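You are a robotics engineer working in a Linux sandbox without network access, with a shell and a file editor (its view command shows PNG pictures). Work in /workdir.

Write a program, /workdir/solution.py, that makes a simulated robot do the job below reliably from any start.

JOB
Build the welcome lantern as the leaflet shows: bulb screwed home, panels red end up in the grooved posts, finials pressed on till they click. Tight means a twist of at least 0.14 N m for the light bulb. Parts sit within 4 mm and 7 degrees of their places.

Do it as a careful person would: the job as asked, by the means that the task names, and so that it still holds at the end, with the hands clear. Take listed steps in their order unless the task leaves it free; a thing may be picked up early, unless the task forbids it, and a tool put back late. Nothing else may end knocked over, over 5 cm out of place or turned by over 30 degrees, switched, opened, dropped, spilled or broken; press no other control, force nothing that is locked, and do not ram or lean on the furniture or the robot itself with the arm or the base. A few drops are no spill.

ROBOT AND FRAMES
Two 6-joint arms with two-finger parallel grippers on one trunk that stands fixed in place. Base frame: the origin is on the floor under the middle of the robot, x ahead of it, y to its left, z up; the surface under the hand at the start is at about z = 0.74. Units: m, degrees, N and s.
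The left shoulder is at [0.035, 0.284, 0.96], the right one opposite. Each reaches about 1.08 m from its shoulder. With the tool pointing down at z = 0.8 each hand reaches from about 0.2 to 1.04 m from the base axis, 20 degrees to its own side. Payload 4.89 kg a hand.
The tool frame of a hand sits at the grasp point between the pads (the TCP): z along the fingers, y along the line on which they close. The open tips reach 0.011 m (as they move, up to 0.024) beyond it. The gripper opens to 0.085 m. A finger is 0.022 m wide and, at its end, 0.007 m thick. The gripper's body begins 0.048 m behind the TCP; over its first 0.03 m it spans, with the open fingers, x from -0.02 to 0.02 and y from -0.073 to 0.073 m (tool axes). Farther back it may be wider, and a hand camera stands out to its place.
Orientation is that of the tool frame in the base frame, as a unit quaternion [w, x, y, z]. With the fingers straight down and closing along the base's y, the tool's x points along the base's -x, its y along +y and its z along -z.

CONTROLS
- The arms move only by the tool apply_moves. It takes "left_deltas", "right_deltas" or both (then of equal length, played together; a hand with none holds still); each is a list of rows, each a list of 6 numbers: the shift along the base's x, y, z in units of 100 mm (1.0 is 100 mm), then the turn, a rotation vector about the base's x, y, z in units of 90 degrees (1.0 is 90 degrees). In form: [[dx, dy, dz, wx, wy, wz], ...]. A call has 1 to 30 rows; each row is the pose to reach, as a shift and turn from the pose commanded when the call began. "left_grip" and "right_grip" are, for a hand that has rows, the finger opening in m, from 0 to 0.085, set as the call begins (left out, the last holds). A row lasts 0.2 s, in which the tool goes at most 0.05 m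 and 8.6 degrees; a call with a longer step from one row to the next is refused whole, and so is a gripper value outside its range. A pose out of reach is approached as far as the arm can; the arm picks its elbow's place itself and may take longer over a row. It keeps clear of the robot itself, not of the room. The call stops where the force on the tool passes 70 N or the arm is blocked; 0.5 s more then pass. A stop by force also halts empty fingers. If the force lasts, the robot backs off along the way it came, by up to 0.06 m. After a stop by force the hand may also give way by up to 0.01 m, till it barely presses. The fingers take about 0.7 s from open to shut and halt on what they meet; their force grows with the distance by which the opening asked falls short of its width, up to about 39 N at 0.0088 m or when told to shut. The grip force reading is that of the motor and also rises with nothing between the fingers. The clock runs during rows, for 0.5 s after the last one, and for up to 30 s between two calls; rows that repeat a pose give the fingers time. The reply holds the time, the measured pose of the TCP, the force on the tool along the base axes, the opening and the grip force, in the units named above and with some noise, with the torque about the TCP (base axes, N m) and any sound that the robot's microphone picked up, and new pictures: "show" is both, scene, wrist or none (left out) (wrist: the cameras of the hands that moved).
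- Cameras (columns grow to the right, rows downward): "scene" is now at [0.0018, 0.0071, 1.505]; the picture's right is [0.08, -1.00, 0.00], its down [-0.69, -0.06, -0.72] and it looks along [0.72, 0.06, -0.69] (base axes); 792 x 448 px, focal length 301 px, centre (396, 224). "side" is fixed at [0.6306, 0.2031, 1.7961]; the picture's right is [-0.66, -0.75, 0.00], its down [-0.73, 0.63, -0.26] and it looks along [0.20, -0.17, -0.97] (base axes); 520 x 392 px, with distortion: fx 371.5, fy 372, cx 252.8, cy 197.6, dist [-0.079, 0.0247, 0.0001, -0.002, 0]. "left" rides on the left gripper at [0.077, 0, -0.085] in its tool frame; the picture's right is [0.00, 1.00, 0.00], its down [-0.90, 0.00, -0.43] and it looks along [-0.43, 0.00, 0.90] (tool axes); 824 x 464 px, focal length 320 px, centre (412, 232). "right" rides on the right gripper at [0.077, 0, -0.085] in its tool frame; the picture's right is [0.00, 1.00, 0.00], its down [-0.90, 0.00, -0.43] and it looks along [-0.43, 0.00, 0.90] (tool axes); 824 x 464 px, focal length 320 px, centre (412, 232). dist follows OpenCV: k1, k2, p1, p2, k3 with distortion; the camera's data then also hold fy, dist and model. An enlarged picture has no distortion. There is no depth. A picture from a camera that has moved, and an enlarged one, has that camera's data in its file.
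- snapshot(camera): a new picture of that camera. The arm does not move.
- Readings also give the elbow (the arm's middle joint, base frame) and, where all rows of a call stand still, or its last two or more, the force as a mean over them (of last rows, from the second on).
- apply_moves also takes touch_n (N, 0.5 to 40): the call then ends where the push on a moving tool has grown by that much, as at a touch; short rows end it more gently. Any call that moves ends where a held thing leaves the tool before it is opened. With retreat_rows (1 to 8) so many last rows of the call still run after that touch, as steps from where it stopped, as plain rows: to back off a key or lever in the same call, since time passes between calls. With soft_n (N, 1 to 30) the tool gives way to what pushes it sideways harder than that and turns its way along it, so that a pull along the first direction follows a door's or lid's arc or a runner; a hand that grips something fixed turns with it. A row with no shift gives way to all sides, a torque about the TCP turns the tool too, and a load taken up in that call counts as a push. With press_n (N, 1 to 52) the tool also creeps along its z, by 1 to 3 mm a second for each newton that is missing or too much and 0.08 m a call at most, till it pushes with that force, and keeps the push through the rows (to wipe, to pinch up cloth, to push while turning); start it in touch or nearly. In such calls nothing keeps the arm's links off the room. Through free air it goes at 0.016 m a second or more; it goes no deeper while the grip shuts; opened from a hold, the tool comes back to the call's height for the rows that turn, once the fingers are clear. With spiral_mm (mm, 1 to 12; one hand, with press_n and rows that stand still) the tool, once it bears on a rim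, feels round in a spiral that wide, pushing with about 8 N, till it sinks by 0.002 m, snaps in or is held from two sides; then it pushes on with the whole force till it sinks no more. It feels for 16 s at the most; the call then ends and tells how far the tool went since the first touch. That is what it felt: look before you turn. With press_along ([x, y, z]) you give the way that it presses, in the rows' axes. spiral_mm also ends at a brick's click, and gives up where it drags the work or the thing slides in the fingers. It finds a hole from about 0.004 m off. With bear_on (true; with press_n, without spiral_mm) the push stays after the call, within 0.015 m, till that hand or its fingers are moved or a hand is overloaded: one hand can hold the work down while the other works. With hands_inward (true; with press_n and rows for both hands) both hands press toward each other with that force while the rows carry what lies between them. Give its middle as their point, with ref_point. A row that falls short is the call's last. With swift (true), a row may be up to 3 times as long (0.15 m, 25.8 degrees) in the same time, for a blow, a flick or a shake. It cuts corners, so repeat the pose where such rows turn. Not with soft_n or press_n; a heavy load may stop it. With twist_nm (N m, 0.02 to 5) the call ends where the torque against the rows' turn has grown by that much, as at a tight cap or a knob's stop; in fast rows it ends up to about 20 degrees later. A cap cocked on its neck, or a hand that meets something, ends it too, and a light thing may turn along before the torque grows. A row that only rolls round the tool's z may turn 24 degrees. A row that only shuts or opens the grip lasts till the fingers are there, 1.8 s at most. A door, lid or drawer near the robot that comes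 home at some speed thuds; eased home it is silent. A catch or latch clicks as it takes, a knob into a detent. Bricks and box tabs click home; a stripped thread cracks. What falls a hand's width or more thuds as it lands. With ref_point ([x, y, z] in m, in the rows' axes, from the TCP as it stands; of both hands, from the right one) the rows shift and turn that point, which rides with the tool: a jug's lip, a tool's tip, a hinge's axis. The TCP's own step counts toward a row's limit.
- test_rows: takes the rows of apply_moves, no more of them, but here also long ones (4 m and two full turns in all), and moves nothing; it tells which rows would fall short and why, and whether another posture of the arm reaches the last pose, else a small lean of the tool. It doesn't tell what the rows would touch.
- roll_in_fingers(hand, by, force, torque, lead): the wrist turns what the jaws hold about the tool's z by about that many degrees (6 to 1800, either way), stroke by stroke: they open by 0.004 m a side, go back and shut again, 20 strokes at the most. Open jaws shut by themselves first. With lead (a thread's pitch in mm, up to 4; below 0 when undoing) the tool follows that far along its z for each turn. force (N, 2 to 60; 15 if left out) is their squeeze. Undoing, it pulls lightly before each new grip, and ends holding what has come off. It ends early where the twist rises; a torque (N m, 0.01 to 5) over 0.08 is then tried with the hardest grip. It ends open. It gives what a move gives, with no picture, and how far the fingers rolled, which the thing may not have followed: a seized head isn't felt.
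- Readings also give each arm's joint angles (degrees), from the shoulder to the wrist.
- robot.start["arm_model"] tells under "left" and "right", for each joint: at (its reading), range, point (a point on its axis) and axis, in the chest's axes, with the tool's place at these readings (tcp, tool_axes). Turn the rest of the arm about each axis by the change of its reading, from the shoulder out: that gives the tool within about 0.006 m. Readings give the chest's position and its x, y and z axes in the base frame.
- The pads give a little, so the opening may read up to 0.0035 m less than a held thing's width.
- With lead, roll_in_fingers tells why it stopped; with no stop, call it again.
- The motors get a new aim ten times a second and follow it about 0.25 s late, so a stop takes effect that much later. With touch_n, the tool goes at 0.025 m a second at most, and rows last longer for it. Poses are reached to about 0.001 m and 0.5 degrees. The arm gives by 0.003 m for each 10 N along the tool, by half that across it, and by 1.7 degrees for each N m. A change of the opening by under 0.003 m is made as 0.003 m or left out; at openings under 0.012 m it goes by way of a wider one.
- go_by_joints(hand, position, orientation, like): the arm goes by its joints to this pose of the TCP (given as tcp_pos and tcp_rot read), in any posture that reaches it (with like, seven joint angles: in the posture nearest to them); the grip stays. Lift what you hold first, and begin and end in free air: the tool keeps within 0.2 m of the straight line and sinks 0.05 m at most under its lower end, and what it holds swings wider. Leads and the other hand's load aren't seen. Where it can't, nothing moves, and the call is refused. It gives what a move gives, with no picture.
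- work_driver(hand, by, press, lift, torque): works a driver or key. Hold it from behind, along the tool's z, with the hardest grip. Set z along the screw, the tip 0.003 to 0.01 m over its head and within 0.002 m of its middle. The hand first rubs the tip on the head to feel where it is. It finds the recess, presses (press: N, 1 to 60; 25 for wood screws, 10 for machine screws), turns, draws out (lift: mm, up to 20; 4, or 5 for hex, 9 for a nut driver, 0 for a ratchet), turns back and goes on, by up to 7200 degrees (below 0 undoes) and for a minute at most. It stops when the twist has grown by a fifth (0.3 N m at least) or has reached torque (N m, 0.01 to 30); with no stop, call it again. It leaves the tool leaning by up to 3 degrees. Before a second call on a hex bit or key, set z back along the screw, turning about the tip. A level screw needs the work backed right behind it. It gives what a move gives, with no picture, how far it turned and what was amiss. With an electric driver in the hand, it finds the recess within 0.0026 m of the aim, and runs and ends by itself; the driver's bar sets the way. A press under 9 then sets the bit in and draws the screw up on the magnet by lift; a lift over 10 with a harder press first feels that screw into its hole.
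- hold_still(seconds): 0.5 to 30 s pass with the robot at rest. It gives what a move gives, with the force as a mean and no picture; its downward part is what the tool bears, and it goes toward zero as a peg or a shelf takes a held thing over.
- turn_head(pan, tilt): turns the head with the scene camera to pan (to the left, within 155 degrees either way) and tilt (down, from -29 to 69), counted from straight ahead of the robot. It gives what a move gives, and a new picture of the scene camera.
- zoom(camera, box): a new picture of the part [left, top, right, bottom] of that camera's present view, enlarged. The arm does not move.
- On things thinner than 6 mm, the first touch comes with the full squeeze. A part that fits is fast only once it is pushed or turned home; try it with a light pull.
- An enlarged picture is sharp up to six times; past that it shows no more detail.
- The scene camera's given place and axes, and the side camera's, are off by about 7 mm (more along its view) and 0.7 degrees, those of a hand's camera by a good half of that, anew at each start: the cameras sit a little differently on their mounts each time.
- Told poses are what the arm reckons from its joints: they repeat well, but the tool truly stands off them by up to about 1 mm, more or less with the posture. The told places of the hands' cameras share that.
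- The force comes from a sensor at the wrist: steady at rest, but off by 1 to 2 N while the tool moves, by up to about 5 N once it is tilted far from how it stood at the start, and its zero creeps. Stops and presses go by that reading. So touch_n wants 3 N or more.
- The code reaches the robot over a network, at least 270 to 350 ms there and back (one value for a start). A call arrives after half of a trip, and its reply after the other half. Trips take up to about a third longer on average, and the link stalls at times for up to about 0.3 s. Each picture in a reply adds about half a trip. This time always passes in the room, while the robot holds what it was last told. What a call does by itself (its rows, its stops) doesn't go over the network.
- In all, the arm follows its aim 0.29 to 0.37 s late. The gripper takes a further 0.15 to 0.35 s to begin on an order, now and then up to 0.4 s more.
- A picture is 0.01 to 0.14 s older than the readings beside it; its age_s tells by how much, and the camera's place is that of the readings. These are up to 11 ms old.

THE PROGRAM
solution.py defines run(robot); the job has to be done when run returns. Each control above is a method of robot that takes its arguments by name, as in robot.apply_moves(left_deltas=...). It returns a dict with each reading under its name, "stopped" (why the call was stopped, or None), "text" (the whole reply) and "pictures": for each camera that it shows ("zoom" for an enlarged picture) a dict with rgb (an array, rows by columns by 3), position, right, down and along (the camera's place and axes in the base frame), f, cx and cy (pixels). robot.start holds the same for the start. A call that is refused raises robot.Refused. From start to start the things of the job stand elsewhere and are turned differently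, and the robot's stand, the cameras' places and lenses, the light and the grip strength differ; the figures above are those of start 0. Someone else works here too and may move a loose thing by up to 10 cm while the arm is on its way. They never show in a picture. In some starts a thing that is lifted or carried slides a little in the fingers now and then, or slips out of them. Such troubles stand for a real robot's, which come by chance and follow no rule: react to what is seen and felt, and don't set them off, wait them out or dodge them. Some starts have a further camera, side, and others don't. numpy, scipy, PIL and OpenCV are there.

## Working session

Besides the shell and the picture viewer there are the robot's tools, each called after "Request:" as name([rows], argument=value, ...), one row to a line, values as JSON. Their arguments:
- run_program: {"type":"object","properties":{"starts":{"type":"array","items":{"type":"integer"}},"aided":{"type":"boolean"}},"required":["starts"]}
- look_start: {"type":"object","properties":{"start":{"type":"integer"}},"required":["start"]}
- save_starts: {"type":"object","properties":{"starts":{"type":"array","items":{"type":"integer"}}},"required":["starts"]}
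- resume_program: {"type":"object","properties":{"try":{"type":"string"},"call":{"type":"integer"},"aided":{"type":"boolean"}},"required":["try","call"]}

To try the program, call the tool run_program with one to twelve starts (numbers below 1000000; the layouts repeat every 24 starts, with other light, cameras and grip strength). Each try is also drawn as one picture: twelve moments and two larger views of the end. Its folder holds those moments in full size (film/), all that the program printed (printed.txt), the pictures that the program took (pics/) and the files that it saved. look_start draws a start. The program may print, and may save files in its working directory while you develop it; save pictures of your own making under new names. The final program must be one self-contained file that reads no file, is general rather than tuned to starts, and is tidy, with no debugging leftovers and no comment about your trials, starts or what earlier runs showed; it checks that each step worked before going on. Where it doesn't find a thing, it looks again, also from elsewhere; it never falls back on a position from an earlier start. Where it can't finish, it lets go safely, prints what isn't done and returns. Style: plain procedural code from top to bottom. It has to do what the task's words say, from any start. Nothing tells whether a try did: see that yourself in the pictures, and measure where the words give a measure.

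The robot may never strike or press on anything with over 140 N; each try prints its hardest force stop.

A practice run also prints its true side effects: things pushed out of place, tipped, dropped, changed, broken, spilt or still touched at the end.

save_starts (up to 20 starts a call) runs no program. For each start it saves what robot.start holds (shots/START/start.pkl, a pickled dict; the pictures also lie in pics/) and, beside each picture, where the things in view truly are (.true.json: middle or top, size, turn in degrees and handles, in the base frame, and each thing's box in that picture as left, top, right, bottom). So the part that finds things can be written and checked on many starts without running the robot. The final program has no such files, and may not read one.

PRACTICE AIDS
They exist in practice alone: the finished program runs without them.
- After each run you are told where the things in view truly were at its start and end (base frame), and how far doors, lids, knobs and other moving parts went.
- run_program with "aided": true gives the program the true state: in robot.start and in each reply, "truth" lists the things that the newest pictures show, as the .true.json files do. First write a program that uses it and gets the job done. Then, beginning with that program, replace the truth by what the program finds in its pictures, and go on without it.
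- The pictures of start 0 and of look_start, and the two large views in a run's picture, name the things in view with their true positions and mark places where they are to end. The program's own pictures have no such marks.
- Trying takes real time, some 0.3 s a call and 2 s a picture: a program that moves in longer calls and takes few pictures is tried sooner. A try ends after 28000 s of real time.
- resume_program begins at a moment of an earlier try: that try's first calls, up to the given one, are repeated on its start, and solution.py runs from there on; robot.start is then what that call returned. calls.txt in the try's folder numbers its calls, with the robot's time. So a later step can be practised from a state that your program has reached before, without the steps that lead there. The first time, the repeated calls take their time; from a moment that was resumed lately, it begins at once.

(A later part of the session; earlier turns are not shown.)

```bash
cd /workdir && cat dev/p1_core.py
```

```text
"""Builds the welcome lantern: ring, bulb, posts, panels, top frame, finials.

Poses are 4 x 4 matrices in the base frame; lengths are in metres, angles in degrees.
"""
import collections
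import contextlib
import functools
import itertools

import cv2
import numpy as np
from scipy.optimize import least_squares
from scipy.spatial.distance import cdist
from scipy.spatial.transform import Rotation

TABLE = 0.74
X, Y, Z = np.eye(3)
SIDE = {"left": 1, "right": -1}
OTHER = {"left": "right", "right": "left"}

# Arm: upper arm, forearm, sideways offset of the wrist, wrist link, wrist to TCP.
UPPER_ARM, FOREARM, WRIST_OFFSET, WRIST_LINK, TOOL = 0.425, 0.392, 0.134, 0.1, 0.242
ARM_SPAN = 0.808
# The radius round the robot's middle that the arms keep out of.
TRUNK = 0.185

# What is known at the moment: the robot, its newest readings, the things and what the hands hold.
now = {}
things = {}
mounted = {}
held = {}
# What went before: (name, pose) where a part was not found, tool poses at which a grip failed,
# postures that could not be reached, and the steps tried and done.
doubted = []
bad_grips = []
barred = []
tries = collections.Counter()
done = set()


class Trouble(Exception):
    """A step did not work out."""


class InTheWay(Trouble):
    """The robot held an arm back from the other one."""


# ---------------------------------------------------------------- poses

def unit(v):
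    return v / (np.linalg.norm(v, axis=-1, keepdims=True) + 1e-12)


def shift(x=0.0, y=0.0, z=0.0):
    T = np.eye(4)
    T[:3, 3] = x, y, z
    return T


def turn(axis, degrees=1.0):
    T = np.eye(4)
    T[:3, :3] = Rotation.from_rotvec(np.asarray(axis, float) * degrees, degrees=True).as_matrix()
    return T


def at(point, T):
    """The orientation of T, put at this point."""
    T = T.copy()
    T[..., :3, 3] = point
    return T


def apply(T, points):
    return np.asarray(points, float) @ T[:3, :3].T + T[:3, 3]


def placed(poses, points):
    return points @ poses[:, :3, :3].transpose(0, 2, 1) + poses[:, None, :3, 3]


def difference(A, B):
    """Shift and rotation vector (degrees) that lead from pose A to pose B."""
    return B[:3, 3] - A[:3, 3], Rotation.from_matrix(B[:3, :3] @ A[:3, :3].T).as_rotvec(degrees=True)


def apart(A, B):
    return tuple(np.linalg.norm(v) for v in difference(A, B))


def heading(v):
    return np.degrees(np.arctan2(v[1], v[0]))


def lean(T):
    """Angle between the z axis of T and the upright."""
    return np.degrees(np.arccos(np.clip(T[..., 2, 2], -1, 1)))


def wrap(angle, period=360):
    return (angle + period / 2) % period - period / 2


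def rise(values, low, high):
    return np.clip((values - low) / (high - low), 0, 1)


def lattice(xs, ys, zs):
    return np.array(list(itertools.product(xs, ys, zs)), float)


DOWN = turn(Y, 180)
inv = np.linalg.inv


def pointing(yaw=0.0, tilt=0.0):
    """Fingers down, then leaning by tilt toward the heading yaw; with tilt > 0 the camera is on the low side."""
    return turn(Z, yaw) @ turn(Y, -tilt) @ DOWN


# ---------------------------------------------------------------- arm model

def shoulder(hand):
    return np.array([0.06, 0.42 * SIDE[hand], 0.96])


def posture(hand, T):
    """Arm postures for tool poses: pan, reach and height of the forearm's end, dip, swing and roll of the wrist."""
    T = np.reshape(T, (-1, 4, 4))
    if not len(T):
        return np.zeros((0, 6))
    wrist = T[:, :3, 3] - TOOL * T[:, :3, 2] - shoulder(hand)
    radius = np.maximum(np.hypot(wrist[:, 0], wrist[:, 1]), WRIST_OFFSET)
    pan = np.arctan2(wrist[:, 1], wrist[:, 0]) + SIDE[hand] * np.arcsin(WRIST_OFFSET / radius)
    M = Rotation.from_euler("z", -pan[:, None]).as_matrix() @ T[:, :3, :3] @ DOWN[:3, :3]
    dip = np.arctan2(M[:, 0, 2], M[:, 2, 2])
    swing = np.arcsin(np.clip(-M[:, 1, 2], -1, 1))
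    roll = np.arctan2(M[:, 1, 0], M[:, 1, 1])
    reach = np.sqrt(radius ** 2 - WRIST_OFFSET ** 2) - WRIST_LINK * np.cos(dip)
    return np.stack([pan, reach, wrist[:, 2] + WRIST_LINK * np.sin(dip), dip, swing, roll], 1)


def wrist_bend(Q):
    """The angle of the wrist's first joint, which ends at 273 degrees."""
    stretch = np.clip(np.hypot(Q[:, 1], Q[:, 2]), 0.1, ARM_SPAN)
    at_end = np.arccos((stretch ** 2 + FOREARM ** 2 - UPPER_ARM ** 2) / (2 * stretch * FOREARM))
    return 90 + np.degrees(at_end - np.arctan2(Q[:, 2], Q[:, 1]) - Q[:, 3])


def within_reach(Q, span=ARM_SPAN):
    stretch = np.hypot(Q[:, 1], Q[:, 2])
    dip, swing, roll = np.degrees(Q[:, 3:]).T
    allowed = np.all([(abs(Q - q) > (0.1, 0.05, 0.05, 0.15, 0.1, 0.3)).any(1) for q in barred], 0)
    return ((stretch < span) & (Q[:, 1] > 0.2) & (dip > -100) & (dip < 70) & (abs(swing) < 66) & (abs(roll) < 168)
            & (wrist_bend(Q) < 268) & allowed)


def arm_links(hand, Q):
    """Tool poses for postures, and points along the forearm and the wrist."""
    pan, reach, height, dip = Q[:, 0:1], Q[:, 1:2], Q[:, 2:3], Q[:, 3:4]
    out = np.cos(pan) * X + np.sin(pan) * Y
    inward = SIDE[hand] * (np.sin(pan) * X - np.cos(pan) * Y)
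    stretch = np.minimum(np.hypot(reach, height), UPPER_ARM + FOREARM)
    raised = np.arctan2(height, reach) + np.arccos(
        np.clip((stretch ** 2 + UPPER_ARM ** 2 - FOREARM ** 2) / (2 * stretch * UPPER_ARM), -1, 1))
    elbow = shoulder(hand) + UPPER_ARM * (np.cos(raised) * out + np.sin(raised) * Z)
    end = shoulder(hand) + reach * out + height * Z
    bend = end + WRIST_OFFSET * inward
    wrist = bend + WRIST_LINK * (np.cos(dip) * out - np.sin(dip) * Z)
    T = np.tile(np.eye(4), (len(Q), 1, 1))
    T[:, :3, :3] = (Rotation.from_euler("z", pan) * Rotation.from_euler("YXZ", Q[:, 3:])).as_matrix() @ DOWN[:3, :3]
    T[:, :3, 3] = wrist + TOOL * T[:, :3, 2]
    points = [elbow + (end - elbow) * k for k in (0.2, 0.4, 0.6, 0.8, 1)]
    return T, np.stack(points + [(end + bend) / 2, bend, 1.2 * bend - 0.2 * wrist, wrist], 1)


def fingertip(width):
    """How far the fingers reach beyond the TCP at this opening."""
    return np.sqrt(0.0575 ** 2 - (width / 2 - 0.0055) ** 2) - 0.033


@functools.cache
def gripper_balls(width):
    """The gripper and its camera as balls (x, y, z, radius) in the tool frame."""
    tip, y = fingertip(width), width / 2
    half = [(0.0075, y + 0.0035, tip - d, 0.0035) for d in (0.006, 0.013, 0.02, 0.027, 0.034)]
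    half += [(0.003, y + 0.0035, tip - 0.0035, 0.0035), (0.01, y + 0.001, tip - 0.001, 0.0014),
             (0.01, y + 0.006, tip - 0.001, 0.0014), (0.002, y + 0.007, tip - 0.018, 0.006),
             (0.002, y + 0.008, tip - 0.03, 0.007), (0.007, y + 0.008, tip - 0.044, 0.012),
             (0.006, y + 0.023, tip - 0.051, 0.009), (0.004, y / 2 + 0.037, -0.055, 0.014),
             (0.002, y / 4 + 0.043, -0.075, 0.018), (0, 0.015, -0.068, 0.02)]
    balls = [(a * x, b * y, z, r) for x, y, z, r in half for a in (-1, 1) for b in (-1, 1)]
    balls += [(0, 0, z, 0.042) for z in (-0.108, -0.14, -0.17, -0.2)] + [(0, 0, -0.26, 0.05)]
    return np.array(balls + [(0.081, 0, -0.095, 0.027), (0.058, 0, -0.12, 0.02)])


# ---------------------------------------------------------------- the things' bulk

# Boxes (middle, half size) in each kind's own frame. Origins: base and frame, middle of the top face;
# ring and finial, middle of the underside; bulb, middle of the globe; post and panel, middle of the top
# of the body; racks, spacer and leaflet, on the table. The z axis is the one that points up in the lantern.
BULK = {
    "base": [((0, 0, -0.015), (0.075, 0.075, 0.015)), ((0, 0, 0.013), (0.0145, 0.0145, 0.013))],
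    "ring": [((0, 0, 0.007), (0.024, 0.024, 0.007))],
    "bulb": [((0, 0, 0), (0.019, 0.019, 0.02)), ((0, 0, -0.035), (0.01, 0.01, 0.015))],
    "post": [((0, 0, -0.065), (0.01, 0.01, 0.065)), ((0, 0, -0.137), (0.007, 0.007, 0.008)),
             ((0, 0, 0.009), (0.0036, 0.0036, 0.009))],
    "panel": [((0, 0, -0.064), (0.049, 0.002, 0.064))],
    "frame": [((0, 0, -0.004), (0.075, 0.075, 0.004))],
    "finial": [((0, 0, 0.012), (0.0085, 0.0085, 0.012))],
    "post rack": [((0, 0, 0.011), (0.035, 0.125, 0.011))],
    "panel rack": [((0, 0, 0.012), (0.06, 0.1, 0.012))],
    "spacer": [((0, 0, 0.0025), (0.06, 0.006, 0.0025))] + [((x, 0, 0.007), (0.005, 0.06, 0.007)) for x in (-0.058, 0.058)],
    "leaflet": [((0.1, 0, 0.15), (0.1, 0.21, 0.15))],
}


# How thick things are where the fingers take them.
WIDTH = {"base": 0.029, "ring": 0.052, "bulb": 0.041, "post": 0.02, "panel": 0.004, "frame": 0.033, "finial": 0.0185}


def kind_of(name):
    return name.rstrip("0123456789 ")


def small_loose_parts():
    return [name for name in things if kind_of(name) in ("ring", "bulb", "finial") and name not in mounted]


def bulk_balls(name, T):
    """Points on a thing's boxes as small balls, placed by T."""
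    points = []
    for middle, half in BULK[kind_of(name)]:
        steps = [np.linspace(-h, h, int(h / 0.012) + 2) for h in half]
        points += [np.add(middle, p) for p in itertools.product(*steps)]
    return np.c_[apply(T, points), np.zeros(len(points))]


def distance_to(points, name, T):
    """Distance of points from a thing at T; below zero inside it."""
    local = T[:3, :3].T @ points.reshape(-1, 3).T - (T[:3, 3] @ T[:3, :3])[:, None]
    beyond = [abs(local - np.reshape(centre, (3, 1))) - np.reshape(half, (3, 1)) for centre, half in BULK[kind_of(name)]]
    gaps = [np.sqrt((np.maximum(b, 0) ** 2).sum(0)) + np.minimum(b.max(0), 0) for b in beyond]
    return np.min(gaps, 0).reshape(points.shape[:-1])


def distance_to_things(points, ignore=()):
    """Distance of each point from the nearest thing that is not ignored."""
    gap = np.full(points.shape[:-1], 1.0)
    for name, T in things.items():
        if name not in ignore:
            gap = np.minimum(gap, distance_to(points, name, T))
    return gap


def inland(points):
    """How far points are behind the table's front edge."""
    return apply(inv(now["table"]), points)[..., 0]


def distance_to_table(points):
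    return np.maximum(points[..., 2] - TABLE, -inland(points))


def parked(hand):
    return at((0.42, 0.58 * SIDE[hand], 1.1), pointing())


def arm_balls(hand, T, width=0.085):
    """The whole arm as balls in the base frame, with its tool at T."""
    balls, links = gripper_balls(width), arm_links(hand, posture(hand, T))[1][0]
    return np.vstack([np.c_[apply(T, balls[:, :3]), balls[:, 3]], np.c_[links, np.full(len(links), 0.06)]])


def clearance(hand, Q, width, ignore=(), load=None, grazing=False, other=None):
    """For each posture, the room left round the arm, the gripper and the load (balls in the tool frame).

    With grazing, fingers and load may come close to the table. The other arm counts where it is now, or with
    its tool at the pose given.
    """
    if not len(Q):
        return np.zeros(0)
    T, links = arm_links(hand, Q)
    balls = gripper_balls(width) if load is None else np.vstack([gripper_balls(width), load])
    centres = np.concatenate([placed(T, balls[:, :3]), links], 1)
    radii = np.r_[balls[:, 3], np.full(links.shape[1], 0.07)]
    stout = radii > 0.011
    room = np.min([distance_to_things(centres, ignore) - radii,
                   np.hypot(centres[..., 0], centres[..., 1]) - TRUNK - radii,
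                   (distance_to_table(centres) - radii) * np.where(grazing & ~stout, 6, 1)], (0, 2))
    arm = arm_balls(OTHER[hand], tool(OTHER[hand]) if other is None else other)
    arm = arm[arm[:, 3] > 0.011]
    gaps = (cdist(centres[:, stout].reshape(-1, 3), arm[:, :3]) - arm[:, 3]).min(1).reshape(len(Q), -1) - radii[stout]
    return np.minimum(room, gaps.min(1) - 0.05)


# ---------------------------------------------------------------- moving

def call(control, **arguments):
    """Uses one of the robot's controls and keeps its readings."""
    try:
        reply = getattr(now["robot"], control)(**arguments)
    except now["robot"].Refused as refusal:
        raise Trouble(f"{control} was refused: {refusal}") from refusal
    now.update(reply)
    now["clicked"] = now.get("clicked") or any(word in reply["text"] for word in ("heard: snap", "heard: click"))
    if 'heard' in reply['text'] or reply['stopped'] and 'as much as was asked' not in reply['stopped']: log('      >', control, now['t'], reply['stopped'], [l for l in reply['text'].split('\n') if 'heard' in l]) #D
    if 'out of reach' in reply['text']: log(fmt(tool('left') @ DOWN), fmt(tool('right') @ DOWN), '      >', [l[:200] for l in reply['text'].split('\n') if 'out of reach' in l]) #D
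    return reply


def tool(hand):
    w, x, y, z = now[hand + "_tcp_rot"]
    T = shift(*now[hand + "_tcp_pos"])
    T[:3, :3] = Rotation.from_quat([x, y, z, w]).as_matrix()
    return T


def opening(hand):
    return float(now[hand + "_width"])


def note_slip(hand):
    """A part has slid off the pads. If the closing fingers have caught it again, it now hangs by its upper end."""
    name, grip = held.pop(hand)
    call("hold_still", seconds=1.0)
    if opening(hand) < 0.002:
        raise Trouble(f"the {kind_of(name)} slipped out of the fingers")
    T, tips = tool(hand) @ grip, tool(hand) @ shift(z=fingertip(opening(hand)))
    slid = max(extent(name, T)[:, 2].max() - tips[2, 3] - 0.012, 0)
    held[hand], now["held width"] = (name, inv(tool(hand)) @ shift(z=-slid) @ T), opening(hand)
    raise Trouble(f"the {kind_of(name)} slid down to the fingertips")


def play(hand, poses, grip=None, **options):
    """Runs through these poses, one a row. Returns why the robot stopped early, or None."""
    for first in range(0, len(poses), 30):
        start = tool(hand)
        steps = [difference(start, T) for T in poses[first:first + 30]]
        arguments = {hand + "_deltas": [[float(v) for v in np.r_[d * 10, w / 90]] for d, w in steps]}
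        if grip is not None and first == 0:
            arguments[hand + "_grip"] = float(grip)
        stopped = call("apply_moves", **arguments, **options)["stopped"]
        for holder in list(held):
            if "left the tool" in (stopped or "") or opening(holder) < now["held width"] / 2:
                log('SLIP', held[holder][0], 'at', fmt(tool(holder) @ held[holder][1]), 'after', round(now['t'] - now['t grip'], 1), 's') #D
                note_slip(holder)
        if "would meet the other arm" in now["text"]:
            raise InTheWay("the arms are in each other's way")
        if stopped:
            return stopped
    return None


def between(A, B, step):
    """Poses from A to B, at most step and 6 degrees apart."""
    d, w = difference(A, B)
    n = int(max(np.linalg.norm(d) / step, np.linalg.norm(w) / 6)) + 1
    return [at(A[:3, 3] + d * k / n, turn(w, k / n) @ A) for k in range(1, n + 1)]


def straight(hand, goal, step=0.02, rest=1, grip=None, **options):
    """A straight move with rows of at most that length, then some rows of rest."""
    return play(hand, between(tool(hand), goal, step) + [goal] * rest, grip, **options)


def settle(hand, goal):
    """Takes up what the arm still lacks of a pose in free air."""
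    for _ in range(3):
        distance, angle = apart(tool(hand), goal)
        if distance < 0.0003 and angle < 0.15:
            return
        straight(hand, goal)


def set_grip(hand, width):
    play(hand, [tool(hand)] * 4, width)


def hazard(points):
    """How bad it would be to lose a load at these points: high up, over the lantern's opening, or near the table's edge.

    A part tumbles up to three times as far as it has fallen, unless the lantern stands in its way.
    """
    height, base = points[..., 2] - TABLE, things.get("base", UPRIGHT)
    inward, aside = abs(apply(inv(base), points)[..., :2]).max(-1), points - base[:3, 3]
    screened = rise(inward, 0.07, 0.085) * rise(aside[..., 0] / (abs(aside[..., 1]) + 0.04), -0.3, 2)
    overshoot = rise(-inland(points) / np.clip(3 * height, 0.05, 0.45), -1, 0)
    return 10 * height + 40 * overshoot ** 2 * (1 - screened) + 60 * rise(-inward, -0.058, -0.04)


def through(*corners):
    """Postures in small steps from one of these to the next."""
    return np.vstack([np.linspace(p, q, int(np.max(abs(q - p) * [70, 100, 100, 25, 25, 15])) + 2)
                      for p, q in zip(corners, corners[1:])])


def straightened(hand, Q):
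    """These postures, altered so that the TCP keeps to a straight line while the wrist turns."""
    T = arm_links(hand, Q)[0]
    return posture(hand, at(np.linspace(T[0, :3, 3], T[-1, :3, 3], len(T)), T))


def ways_out(hand, q, width, load, drop):
    """Short ways from a posture into the open: straight on, or after a step aside, raised, and then to some side.

    Where the other end of the way lies lower by a drop, a load may then also sink by that much.
    """
    def via(q, up, pan=0.0, back=0.0):
        height = min(q[2] + up, 0.6)
        return np.r_[q[0] + pan, min(max(q[1] - back, 0.25), np.sqrt(ARM_SPAN ** 2 - height ** 2)), height, q[3:]]

    near = np.array([via(q, 0.01, pan, back) for pan in (0, -0.04, 0.04) for back in (0, -0.03, 0.03)])
    aside = near[clearance(hand, near, width, load=load, grazing=True).argmax()]
    sides = [(0, 0), (0, 0.12)] if load is None else list(itertools.product((0, -0.12, 0.12), (0, -0.08, 0.08)))
    ways = [through(q, p, via(p, up), via(p, up, *side))
            for p in (q, aside) for up in (0, 0.02, 0.05, 0.09, 0.15, 0.23, 0.32) for side in sides]
    if load is not None and drop > 0.1:
        ways += [through(q, via(q, 0.015), via(q, 0.015, pan, back), via(q, 0.04 - drop, 1.3 * pan, 1.3 * back))
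                 for far in (0.08, 0.13, 0.2) for pan, back, _ in circle(far, 0, n=12) * (1.5, 1, 0)]
    return ways


def bar(hand, goal):
    """Keeps later plans away from a pose that the hand could not be brought to."""
    if apart(goal, parked(hand))[0] > 0.1:
        barred.append(posture(hand, goal)[0])


def route(hand, goal, width):
    """Postures along a short free way to the goal; with a load, along the one with the least hazard."""
    first, last = posture(hand, tool(hand))[0], posture(hand, goal)[0]
    load = bulk_balls(*held[hand]) if hand in held else None
    ends = clearance(hand, np.array([first, last]), width, load=load)
    centre = np.zeros((1, 3)) if load is None else load[:, :3].mean(0, keepdims=True)

    def extremes(Q):
        return np.array([wrist_bend(Q).max(), np.hypot(Q[:, 1], Q[:, 2]).max()])

    def cost(path):
        weights = 1 if load is None else 1 + hazard(path[..., 1:, :])
        return (np.linalg.norm(np.diff(path, axis=-2), axis=-1) * weights).sum(-1)

    def shortfall(Q):
        path = arm_links(hand, Q)[0][:, :3, 3]
        wanted = np.minimum(ends[0] + 0.3 * np.linalg.norm(path - tool(hand)[:3, 3], axis=1),
                            ends[1] + 0.3 * np.linalg.norm(path - goal[:3, 3], axis=1))
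        room = clearance(hand, Q, width, load=load)
        if (extremes(Q) > limits).any() or room.min() < min(0.008, ends.min() - 0.001):
            return np.inf
        return max((np.minimum(wanted - 0.003, 0.03) - room).max(), 0)

    limits = np.maximum(extremes(np.array([first, last])) + 1e-6, (271, ARM_SPAN + 0.006))
    climb = goal[2, 3] - tool(hand)[2, 3]
    legs = [ways_out(hand, q, width, load, drop) for q, drop in ((first, -climb), (last, climb))]
    leaving, arriving = [[placed(arm_links(hand, Q)[0], centre)[:, 0] for Q in ways] for ways in legs]
    crossings = np.linspace(np.array([path[-1] for path in leaving])[:, None], [path[-1] for path in arriving], 9, axis=2)
    costs = cost(crossings) + np.add.outer([1.2 * cost(path) for path in leaving], [1.2 * cost(path) for path in arriving])
    if load is not None:
        lower_half = min(np.ptp(apply(T, load[:, :3])[:, 2]) for T in (tool(hand), goal)) / 2
        costs += 2 * (distance_to_things(crossings[:, :, 1:-1] - lower_half * Z) < 0.03).any(2)
    leg_shortfall = functools.cache(lambda end, k: shortfall(legs[end][k]))
    best, offered, checks = (np.inf, None), 0, 0
    for i, j in zip(*np.unravel_index(np.argsort(costs, axis=None, kind="stable"), costs.shape)):
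        offered += leg_shortfall(0, i) < best[0] and leg_shortfall(1, j) < best[0]
        # The longer the search lasts, the more of the ways on offer are passed over.
        if offered > checks + checks ** 2 // 60:
            crossing, checks = through(legs[0][i][-1], legs[1][j][-1]), checks + 1
            crossing = crossing if load is None else straightened(hand, crossing)
            worst = max(shortfall(crossing[::2]), leg_shortfall(0, i), leg_shortfall(1, j))
            if worst < best[0]:
                best = (worst, np.vstack([legs[0][i], crossing, legs[1][j][::-1]]))
        if best[0] == 0:
            break
    if best[1] is None:
        bar(hand, goal)
        raise Trouble(f"no free way for the {hand} hand")
    return best[1]


def travel(hand, goal, grip=None):
    """Takes the hand through free air to a pose; more slowly with a load that is heavy, or would roll far if it fell."""
    step = 0.02 if hand in held and kind_of(held[hand][0]) in ("base", "bulb", "finial") else 0.036
    if not within_reach(posture(hand, goal), ARM_SPAN + 0.005)[0]:
        raise Trouble("a pose is out of reach")
    poses = np.concatenate([[tool(hand)], arm_links(hand, route(hand, goal, max(opening(hand), grip or 0)))[0]])
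    pieces = [difference(A, B) for A, B in zip(poses, poses[1:])]
    clock = np.cumsum([0] + [max(np.linalg.norm(d) / step, np.linalg.norm(w) / 7.5, 1e-6) for d, w in pieces])
    ease = [0.3, 0.9] if clock[-1] > 2 else []
    times = np.linspace(sum(ease[1:]), clock[-1] - sum(ease[1:]), int(clock[-1] - 2 * sum(ease[1:])) + 2)[1:]
    rows = []
    for t in ease + list(times) + [clock[-1] - e for e in ease[:1]]:
        k = min(np.searchsorted(clock, t, side="right"), len(pieces)) - 1
        part = (t - clock[k]) / (clock[k + 1] - clock[k])
        rows.append(at(poses[k][:3, 3] + pieces[k][0] * part, turn(pieces[k][1], part) @ poses[k]))
    stopped = play(hand, rows + [goal] * 2, grip)
    distance, angle = apart(tool(hand), goal)
    if stopped:
        raise Trouble(f"the {hand} hand did not arrive: {stopped}")
    if distance > 0.008 or angle > 3:
        if distance < 0.06:
            bar(hand, goal)
        raise Trouble(f"the {hand} hand fell short of its goal")


def park(hand):
    if apart(tool(hand), parked(hand))[0] > 0.02:
        travel(hand, parked(hand))
```

```bash
cd /workdir && cat dev/p2_vision.py
```

```text
# ---------------------------------------------------------------- the parts' shapes

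def circle(radius, z, x=0.0, y=0.0, n=24):
    angles = np.arange(n) * 2 * np.pi / n
    return np.c_[x + radius * np.cos(angles), y + radius * np.sin(angles), np.full(n, z)]


def oblong(a, b, z, x=0.0, y=0.0):
    return np.array([(x + a, y + b, z), (x - a, y + b, z), (x - a, y - b, z), (x + a, y - b, z)])


def grooved(z):
    corners = [(-10, -10), (10, -10), (10, -3), (5, -3), (5, 3), (10, 3),
               (10, 10), (3, 10), (3, 5), (-3, 5), (-3, 10), (-10, 10)]
    return np.array([(x, y, z) for x, y in corners])


def lathe(profile):
    return [circle(radius, z) for z, radius in profile]


def shape(solids, rims=()):
    """Faces and edges of solids (stacks of outlines, bottom first) and of flat rims, all given in mm.

    An edge is its two ends and the normals of the two faces that meet in it.
    """
    faces, normals, edges = [], [], []
    for outlines in solids:
        V = np.array([outlines[0] * Z] + list(outlines) + [outlines[-1] * Z]) / 1000
        W = np.roll(V, -1, 1)
        N = unit(np.cross(W[1:] - V[:-1], V[1:] - W[:-1]))
        N[0], N[-1] = -Z, Z
        faces.append(np.stack([V[:-1], W[:-1], W[1:], V[1:]], 2).reshape(-1, 4, 3))
        normals.append(N.reshape(-1, 3))
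        edges.append(np.stack([V[1:-1], W[1:-1], N[:-1], N[1:]], 2).reshape(-1, 4, 3))
        edges.append(np.stack([V[1:-2], V[2:-1], np.roll(N, 1, 1)[1:-1], N[1:-1]], 2).reshape(-1, 4, 3))
    for rim, normal in rims:
        n = np.tile(normal, (len(rim), 1))
        edges.append(np.stack([rim / 1000, np.roll(rim, -1, 0) / 1000, n, 0 * n], 1))
    return {"faces": np.vstack(faces), "normals": np.vstack(normals), "edges": np.vstack(edges)}


CORNERS = [(55, 55), (-55, 55), (-55, -55), (55, -55)]
GLOBE = [(20.5 * np.sin(a), 20.5 * np.cos(a)) for a in np.radians(np.arange(-30, 90, 14))]
POST_ENDS = [[oblong(7, 7, -144), oblong(7, 7, -130)], lathe([(0, 3.6), (16, 3.6), (17.5, 2.4)])]
SHAPES = {
    "base": shape([[oblong(75, 75, -30), oblong(75, 75, 0)], lathe([(0, 14.5), (26, 14.5)])],
                  [(oblong(7.25, 7.25, 0, x, y), Z) for x, y in CORNERS]),
    "ring": shape([lathe([(0, 26), (14, 26)])], [(circle(15.5, 14), Z)]),
    "bulb": shape([lathe([(-49.5, 4), (-47, 6.7), (-33.5, 6.9)]),
                   lathe([(-33.5, 10.3), (-25.5, 11.7), (-11.2, 18)] + GLOBE)]),
    "post": shape(POST_ENDS + [[grooved(-130), grooved(0)]]),
    "post ends": shape(POST_ENDS),
    "panel": shape([[oblong(49, 2, -128), oblong(49, 2, 0)]],
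                   [(oblong(41.7, half, 2 * side, 0, z)[:, [0, 2, 1]], side * Y)
                    for z, half in ((-26.1, 18.8), (-84.2, 36.8)) for side in (-1, 1)]),
    "pin": shape([lathe([(-8, 3.6), (8, 3.6), (9.5, 2.4)])]),
    "frame": shape([[oblong(75, 75, -8), oblong(75, 75, 0)]],
                   [(oblong(42, 42, 0), Z)] + [(circle(4.7, 0, x, y, 8), Z) for x, y in CORNERS]),
    "finial": shape([lathe([(0, 8.4), (11, 8.4), (14.2, 9.35), (20, 8.45), (25.1, 1.9)])]),
    "post rack": shape([[oblong(35, 125, 0), oblong(35, 125, 22)]]),
    "panel rack": shape([[oblong(60, 100, 0), oblong(60, 100, 24)]]),
    "spacer": shape([[oblong(a, b, 0, x), oblong(a, b, z, x)]
                     for a, b, z, x in ((53, 6, 5, 0), (5, 60, 14, -58), (5, 60, 14, 58))]),
    "leaflet": shape([[oblong(0.5, 210, 2), oblong(0.5, 210, 302)]]),
}
BARE_BASE = SHAPES["base"]


def place_base(B):
    """Notes where the base stands. Its shape takes in what is mounted: all faces, and edges of posts and frame."""
    things["base"] = now["base was"] = B
    things.update({name: B @ T for name, (_, T) in mounted.items()})
    parts = [(kind_of(name), SHAPES[kind_of(name)], T) for name, (_, T) in mounted.items()]
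    edges = [np.concatenate([apply(T, part["edges"][:, :2]), part["edges"][:, 2:] @ T[:3, :3].T], 1)
             for kind, part, T in parts if kind in ("post", "frame")]
    SHAPES["base"] = {"faces": np.vstack([BARE_BASE["faces"]] + [apply(T, part["faces"]) for _, part, T in parts]),
                      "normals": np.vstack([BARE_BASE["normals"]] + [part["normals"] @ T[:3, :3].T for _, part, T in parts]),
                      "edges": np.vstack([BARE_BASE["edges"]] + edges)}


# ---------------------------------------------------------------- pictures

HAND_CAMERA = at((0.077, 0, -0.085), turn(Y, -25.47) @ turn(Z, 90))
mount_error = {hand: np.eye(4) for hand in SIDE}


def scenery():
    """The things that may hide others. Mounted parts count as one with the base."""
    loose = {name: T for name, T in things.items() if name not in mounted}
    return dict(loose, **{name: tool(hand) @ grip for hand, (name, grip) in held.items()})


def camera_at(hand, T, width=0.085):
    """The hand's camera with the tool at T, and all that may get in its way."""
    own = gripper_balls(width)[:-7]
    other = arm_balls(OTHER[hand], tool(OTHER[hand]), opening(OTHER[hand]))
    return {"hand": hand, "tool": T, "told": T @ HAND_CAMERA, "pose": T @ HAND_CAMERA @ mount_error[hand],
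            "f": 320.4, "centre": np.array([412.0, 232.0]), "size": np.array([824, 464]),
            "robot": np.vstack([np.c_[apply(T, own[:, :3]), own[:, 3]], other]), "around": scenery()}


def view_of(hand, picture):
    """A picture together with its camera."""
    told = shift(*picture["position"])
    told[:3, :3] = Rotation.from_matrix(np.array([picture["right"], picture["down"], picture["along"]]).T).as_matrix()
    rgb = np.asarray(picture["rgb"], np.uint8)
    return dict(camera_at(hand, tool(hand), opening(hand)), told=told, pose=told @ mount_error[hand], f=picture["f"],
                centre=np.array([picture["cx"], picture["cy"]], float), size=np.array(rgb.shape[1::-1]),
                rgb=rgb, tone=np.sqrt(cv2.GaussianBlur(rgb.astype(np.float32), (0, 0), 0.8)))


def project(view, points):
    local = (points - view["pose"][:3, 3]) @ view["pose"][:3, :3]
    return view["centre"] + view["f"] * local[..., :2] / np.maximum(local[..., 2:], 0.01)


def onto_level(view, pixels, z):
    """Where the rays through these pixels meet the level z."""
    pixels = np.asarray(pixels, float)
    rays = np.concatenate([(pixels - view["centre"]) / view["f"], np.ones(pixels.shape[:-1] + (1,))], -1)
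    rays = rays @ view["pose"][:3, :3].T
    return view["pose"][:3, 3] + rays * (z - view["pose"][2, 3]) / np.minimum(rays[..., 2:], -0.05)


def take_picture(hand, points=None, margin=0.012):
    """A picture of the hand's camera: whole, or enlarged to these points and a margin round them."""
    if points is None:
        return view_of(hand, call("snapshot", camera=hand)["pictures"][hand])
    camera = camera_at(hand, tool(hand))
    size, margin = camera["size"], max(margin, 0.052 - np.ptp(points, axis=0).max() / 2)
    pixels = project(camera, np.vstack([points + margin * d for d in np.vstack([np.eye(3), -np.eye(3)])]))
    low, high = np.clip(pixels.min(0), 0, size), np.clip(pixels.max(0), 0, size)
    half = size / 2 * np.clip(((high - low) / size).max(), 1 / 5, 0.98)
    centre = np.clip((low + high) / 2, half, size - half)
    box = [float(v) for v in np.r_[centre - half, centre + half]]
    return view_of(hand, call("zoom", camera=hand, box=box)["pictures"]["zoom"])


def sample(image, pixels, border=cv2.BORDER_REPLICATE):
    pixels = (np.clip(pixels, -100, 2000) - 0.5).astype(np.float32)
    return cv2.remap(image, pixels, None, cv2.INTER_LINEAR, borderMode=border)


def behind_robot(view, points):
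    eye = view["pose"][:3, 3]
    centres = view["robot"][:, :3] - eye
    along = unit(points - eye) @ centres.T
    near = (centres ** 2).sum(1) - along ** 2 < (view["robot"][:, 3] + 0.0008) ** 2
    return (near & (along > 0) & (along < np.linalg.norm(points - eye, axis=1)[:, None])).any(1)


def behind_part(view, points, name, T):
    """Which points the named part at T hides from the camera."""
    model = SHAPES[kind_of(name)]
    faces, normals = apply(T, model["faces"]), model["normals"] @ T[:3, :3].T
    front = ((view["pose"][:3, 3] - faces[:, 0]) * normals).sum(1) > 0
    faces, normals = faces[front], normals[front]
    corners = project(view, faces)
    sides = np.roll(corners, -1, 1) - corners
    offsets = project(view, points)[:, None, None] - corners
    inside = (sides[..., 0] * offsets[..., 1] - sides[..., 1] * offsets[..., 0] <= 0).all(2)
    return (inside & (points @ normals.T - (faces[:, 0] * normals).sum(1) < -0.0008)).any(1)


def hidden(view, points, name=None, T=None):
    """Which points lie behind the table top, the gripper, the known things, or the named part at T."""
    behind = behind_robot(view, points) | (points[:, 2] < TABLE - 0.004)
    eye = view["pose"][:3, 3]
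    rays = unit(points - eye)
    for other, U in dict(view["around"], **({name: T} if name else {})).items():
        if kind_of(other) in SHAPES:
            vertices = SHAPES[kind_of(other)]["edges"][:, 0]
            centre = (vertices.max(0) + vertices.min(0)) / 2
            near = np.linalg.norm(np.cross(apply(U, centre) - eye, rays), axis=1)
            near = ~behind & (near < np.linalg.norm(vertices - centre, axis=1).max())
            if near.any():
                behind[near] = behind_part(view, points[near], other, U)
    return behind


def outline(view, name, T, count=2400, most=240):
    """Points on the part's visible edges and the edges' directions, in the part's own frame.

    So many points are spread over all of the outline; of those in the picture, no more than most are looked at.
    """
    a, b, n1, n2 = SHAPES[kind_of(name)]["edges"].transpose(1, 0, 2)
    eye = apply(inv(T), view["pose"][:3, 3]) - (a + b) / 2
    front1, front2 = (eye * n1).sum(1) > 0, (eye * n2).sum(1) > 0
    crease = ((n1 * n2).sum(1) < 0.3) & (kind_of(name) not in ("finial", "bulb"))
    shown = (front1 != front2) | (crease & front1)
    a, b = a[shown], b[shown]
    ends = np.cumsum(np.linalg.norm(project(view, apply(T, a)) - project(view, apply(T, b)), axis=1) ** 0.8 + 1e-6)
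    marks = (np.arange(count) + 0.5) / count * ends[-1]
    k = np.searchsorted(ends, marks)
    part = (ends[k] - marks) / np.diff(ends, prepend=0)[k]
    points = a[k] + (b - a)[k] * (0.04 + 0.92 * part[:, None])
    pixels = project(view, apply(T, points))
    seen = np.flatnonzero(((pixels > 3) & (pixels < view["size"] - 3)).all(1))
    seen = seen[::len(seen) // (most * (3 if name == "base" and mounted else 1) + 1) + 1]
    seen = seen[~hidden(view, apply(T, points[seen]), name, T)]
    return points[seen], unit(b - a)[k[seen]]


def across(view, T, points, directions):
    """Pixels of outline points and the picture's directions across the outline there."""
    pixels = project(view, apply(T, points))
    along = unit(project(view, apply(T, points + 1e-4 * directions)) - pixels)
    return pixels, along[:, ::-1] * [-1, 1]


# ---------------------------------------------------------------- fitting shapes to pictures

def contrast_gain(name):
    """The factor that makes a clear edge of this part rise by about 1 a pixel."""
    return {"bulb": 8, "finial": 4}.get(kind_of(name), 3)


def nearest_edges(image, pixels, normals, radius):
    """The strongest edge across the outline near each pixel, and its strength."""
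    steps = np.arange(-radius - 1, radius + 2)
    line = pixels[:, None] + normals[:, None] * steps[:, None]
    along = (normals[:, ::-1] * [-1, 1])[:, None]
    profile = sum(sample(image, line + along * k) for k in (-3, -1.5, 0, 1.5, 3)) / 5
    slope = np.linalg.norm(np.gradient(profile, axis=1), axis=2)
    peaks = (slope[:, 1:-1] >= slope[:, :-2]) & (slope[:, 1:-1] >= slope[:, 2:])
    k = np.argmax(peaks * (np.sqrt(slope) * np.exp(-0.5 * (steps / radius) ** 2))[:, 1:-1], 1) + 1
    rows = np.arange(len(k))
    before, peak, after = slope[rows, k - 1], slope[rows, k], slope[rows, k + 1]
    offset = steps[k] + np.clip(0.5 * (before - after) / np.minimum(before - 2 * peak + after, -1e-6), -1, 1)
    return pixels + normals * offset[:, None], peak * peaks.any(1)


def nudge(values):
    return at(values[:3], turn(values[3:6]))


def adjust(names, views, posed, spread, radii):
    """Finds the values that lay the outlines of the named parts on the edges in the pictures.

    posed(values) gives poses by name, and the views, for these values; spread tells how far each may stray.
    Returns the values and, for each part, the share of its outline that lies on an edge.
    """
    spread = np.array(spread, float)
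    free = np.diag(spread)[spread > 0]
    x, shares = np.zeros(len(free)), dict.fromkeys(names, 0.0)
    for radius in radii:
        poses, cameras = posed(x @ free)
        found = []
        for (k, camera), name in itertools.product(enumerate(cameras), names):
            points, directions = outline(dict(camera, around=dict(camera["around"], **poses)), name, poses[name])
            if len(points) > 10:
                pixels, normals = across(camera, poses[name], points, directions)
                edges, strength = nearest_edges(views[k]["tone"], pixels, normals, radius)
                found.append((k, name, points, normals, edges, strength * contrast_gain(name)))
        if not found:
            return x @ free, dict.fromkeys(names, 0.0)
        clear = np.clip(np.concatenate([f[5] for f in found]) * 2.5 - 0.5, 0, 1)

        def misses(x):
            poses, cameras = posed(x @ free)
            return np.concatenate([((project(cameras[k], apply(poses[name], points)) - edges) * normals).sum(1)
                                   for k, name, points, normals, edges, _ in found])

        for _ in range(3):
            e = misses(x)
            J = np.stack([(misses(x + d) - e) / 1e-4 for d in 1e-4 * np.eye(len(x))], 1)
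            weights = clear / (1 + (e / max(0.6, radius / 4)) ** 2) ** 1.5
            x = x - np.linalg.solve(J.T @ (J * weights[:, None]) + 4 * np.eye(len(x)), J.T @ (weights * e) + 4 * x)
        on_edge, owners = clear * np.exp(-0.5 * (misses(x) / 1.3) ** 2), np.concatenate([[f[1]] * len(f[2]) for f in found])
        shares = {name: on_edge[owners == name].sum() / ((owners == name).sum() + 5) for name in names}
    return x @ free, shares


def refine(name, T, views, axes, spread, radii=(7, 4, 3, 3)):
    """Fits a part's pose, which may shift along and turn about the given axes by about spread.

    The arm stands a little off in each posture, so all views but the last may shift too.
    """
    F = at(T[:3, 3], axes)
    rest = inv(F) @ T

    def posed(values):
        offsets = np.r_[values[6:], 0, 0, 0].reshape(-1, 3)
        cameras = [dict(view, pose=shift(*d) @ view["pose"]) for view, d in zip(views, offsets)]
        return {name: F @ nudge(values) @ rest}, cameras

    values, shares = adjust([name], views, posed, list(spread) + [0.0004] * 3 * (len(views) - 1), radii)
    return posed(values)[0][name], shares[name]


def edge_maps(view, name):
    """For eight directions, at a third of the picture's size, how clearly an edge runs across them."""
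    key = ("edge maps", contrast_gain(name))
    if key not in view:
        image = cv2.GaussianBlur(view["tone"] * contrast_gain(name), (0, 0), 1.0)
        gy, gx = np.gradient(image, axis=(0, 1))
        xx, xy, yy = [cv2.GaussianBlur(p.sum(2), (0, 0), 1.8)[1::3, 1::3] for p in (gx * gx, gx * gy, gy * gy)]
        angles = 2 * np.pi * np.arange(8)[:, None, None] / 8
        aligned = ((xx - yy) * np.cos(angles) + 2 * xy * np.sin(angles)) / (xx + yy + 0.03)
        view[key] = (np.maximum(aligned, 0) ** 2 * np.tanh(2.5 * np.sqrt(xx + yy))).astype(np.float32)
    return view[key]


def slide_to_match(name, T, views, plane, span):
    """Slides the part's outline over the pictures, by up to span along two directions; returns the best pose."""
    sights = []
    for view in views:
        points, directions = outline(view, name, T, most=130)
        if len(points) > 12:
            pixels, normals = across(view, T, points, directions)
            motion = np.stack([(project(view, apply(T, points) + 1e-3 * d) - pixels) * 1e3 for d in plane], 2)
            sights.append((edge_maps(view, name), pixels, normals, motion))
    if not sights:
        return T, 0.0
    speeds = np.max([np.linalg.norm(sight[3], axis=1).mean(0) for sight in sights], 0)
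    counts = np.clip(span * speeds / 3, 1, 22).astype(int)
    shifts = np.stack(np.meshgrid(*[np.linspace(-span, span, 2 * n + 1) for n in counts])).reshape(2, -1)
    scores = []
    for maps, pixels, normals, motion in sights:
        u, v = ((pixels[..., None] + motion @ shifts) / 3).astype(int).transpose(1, 0, 2)
        inside = (u >= 0) & (u < maps.shape[2]) & (v >= 0) & (v < maps.shape[1])
        bins = np.round(np.arctan2(normals[:, 1], normals[:, 0]) / np.pi * 8).astype(int) % 8
        scores.append(maps[bins[:, None], v * inside, u * inside] * inside)
    scores = np.vstack(scores).mean(0)
    return shift(*(shifts[:, scores.argmax()] @ plane)) @ T, scores.max()


def likely_poses(name, guesses, views, plane, span, count):
    """The first of the guessed poses as it is, and those that match the pictures best when slid."""
    matches = sorted((slide_to_match(name, T, views, np.array(plane), span) for T in guesses), key=lambda m: -m[1])
    return [guesses[0]] + [T for T, _ in matches[:count]]


def best_fit(name, guesses, views, axes, spread, plane, span, count=3):
    """Of several guessed poses, the one that fits the pictures best, refined; and how well it fits."""
    starts = likely_poses(name, guesses, views, plane, span, count)
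    return max((refine(name, T, views, axes, spread) for T in starts), key=lambda fit: fit[1])
```

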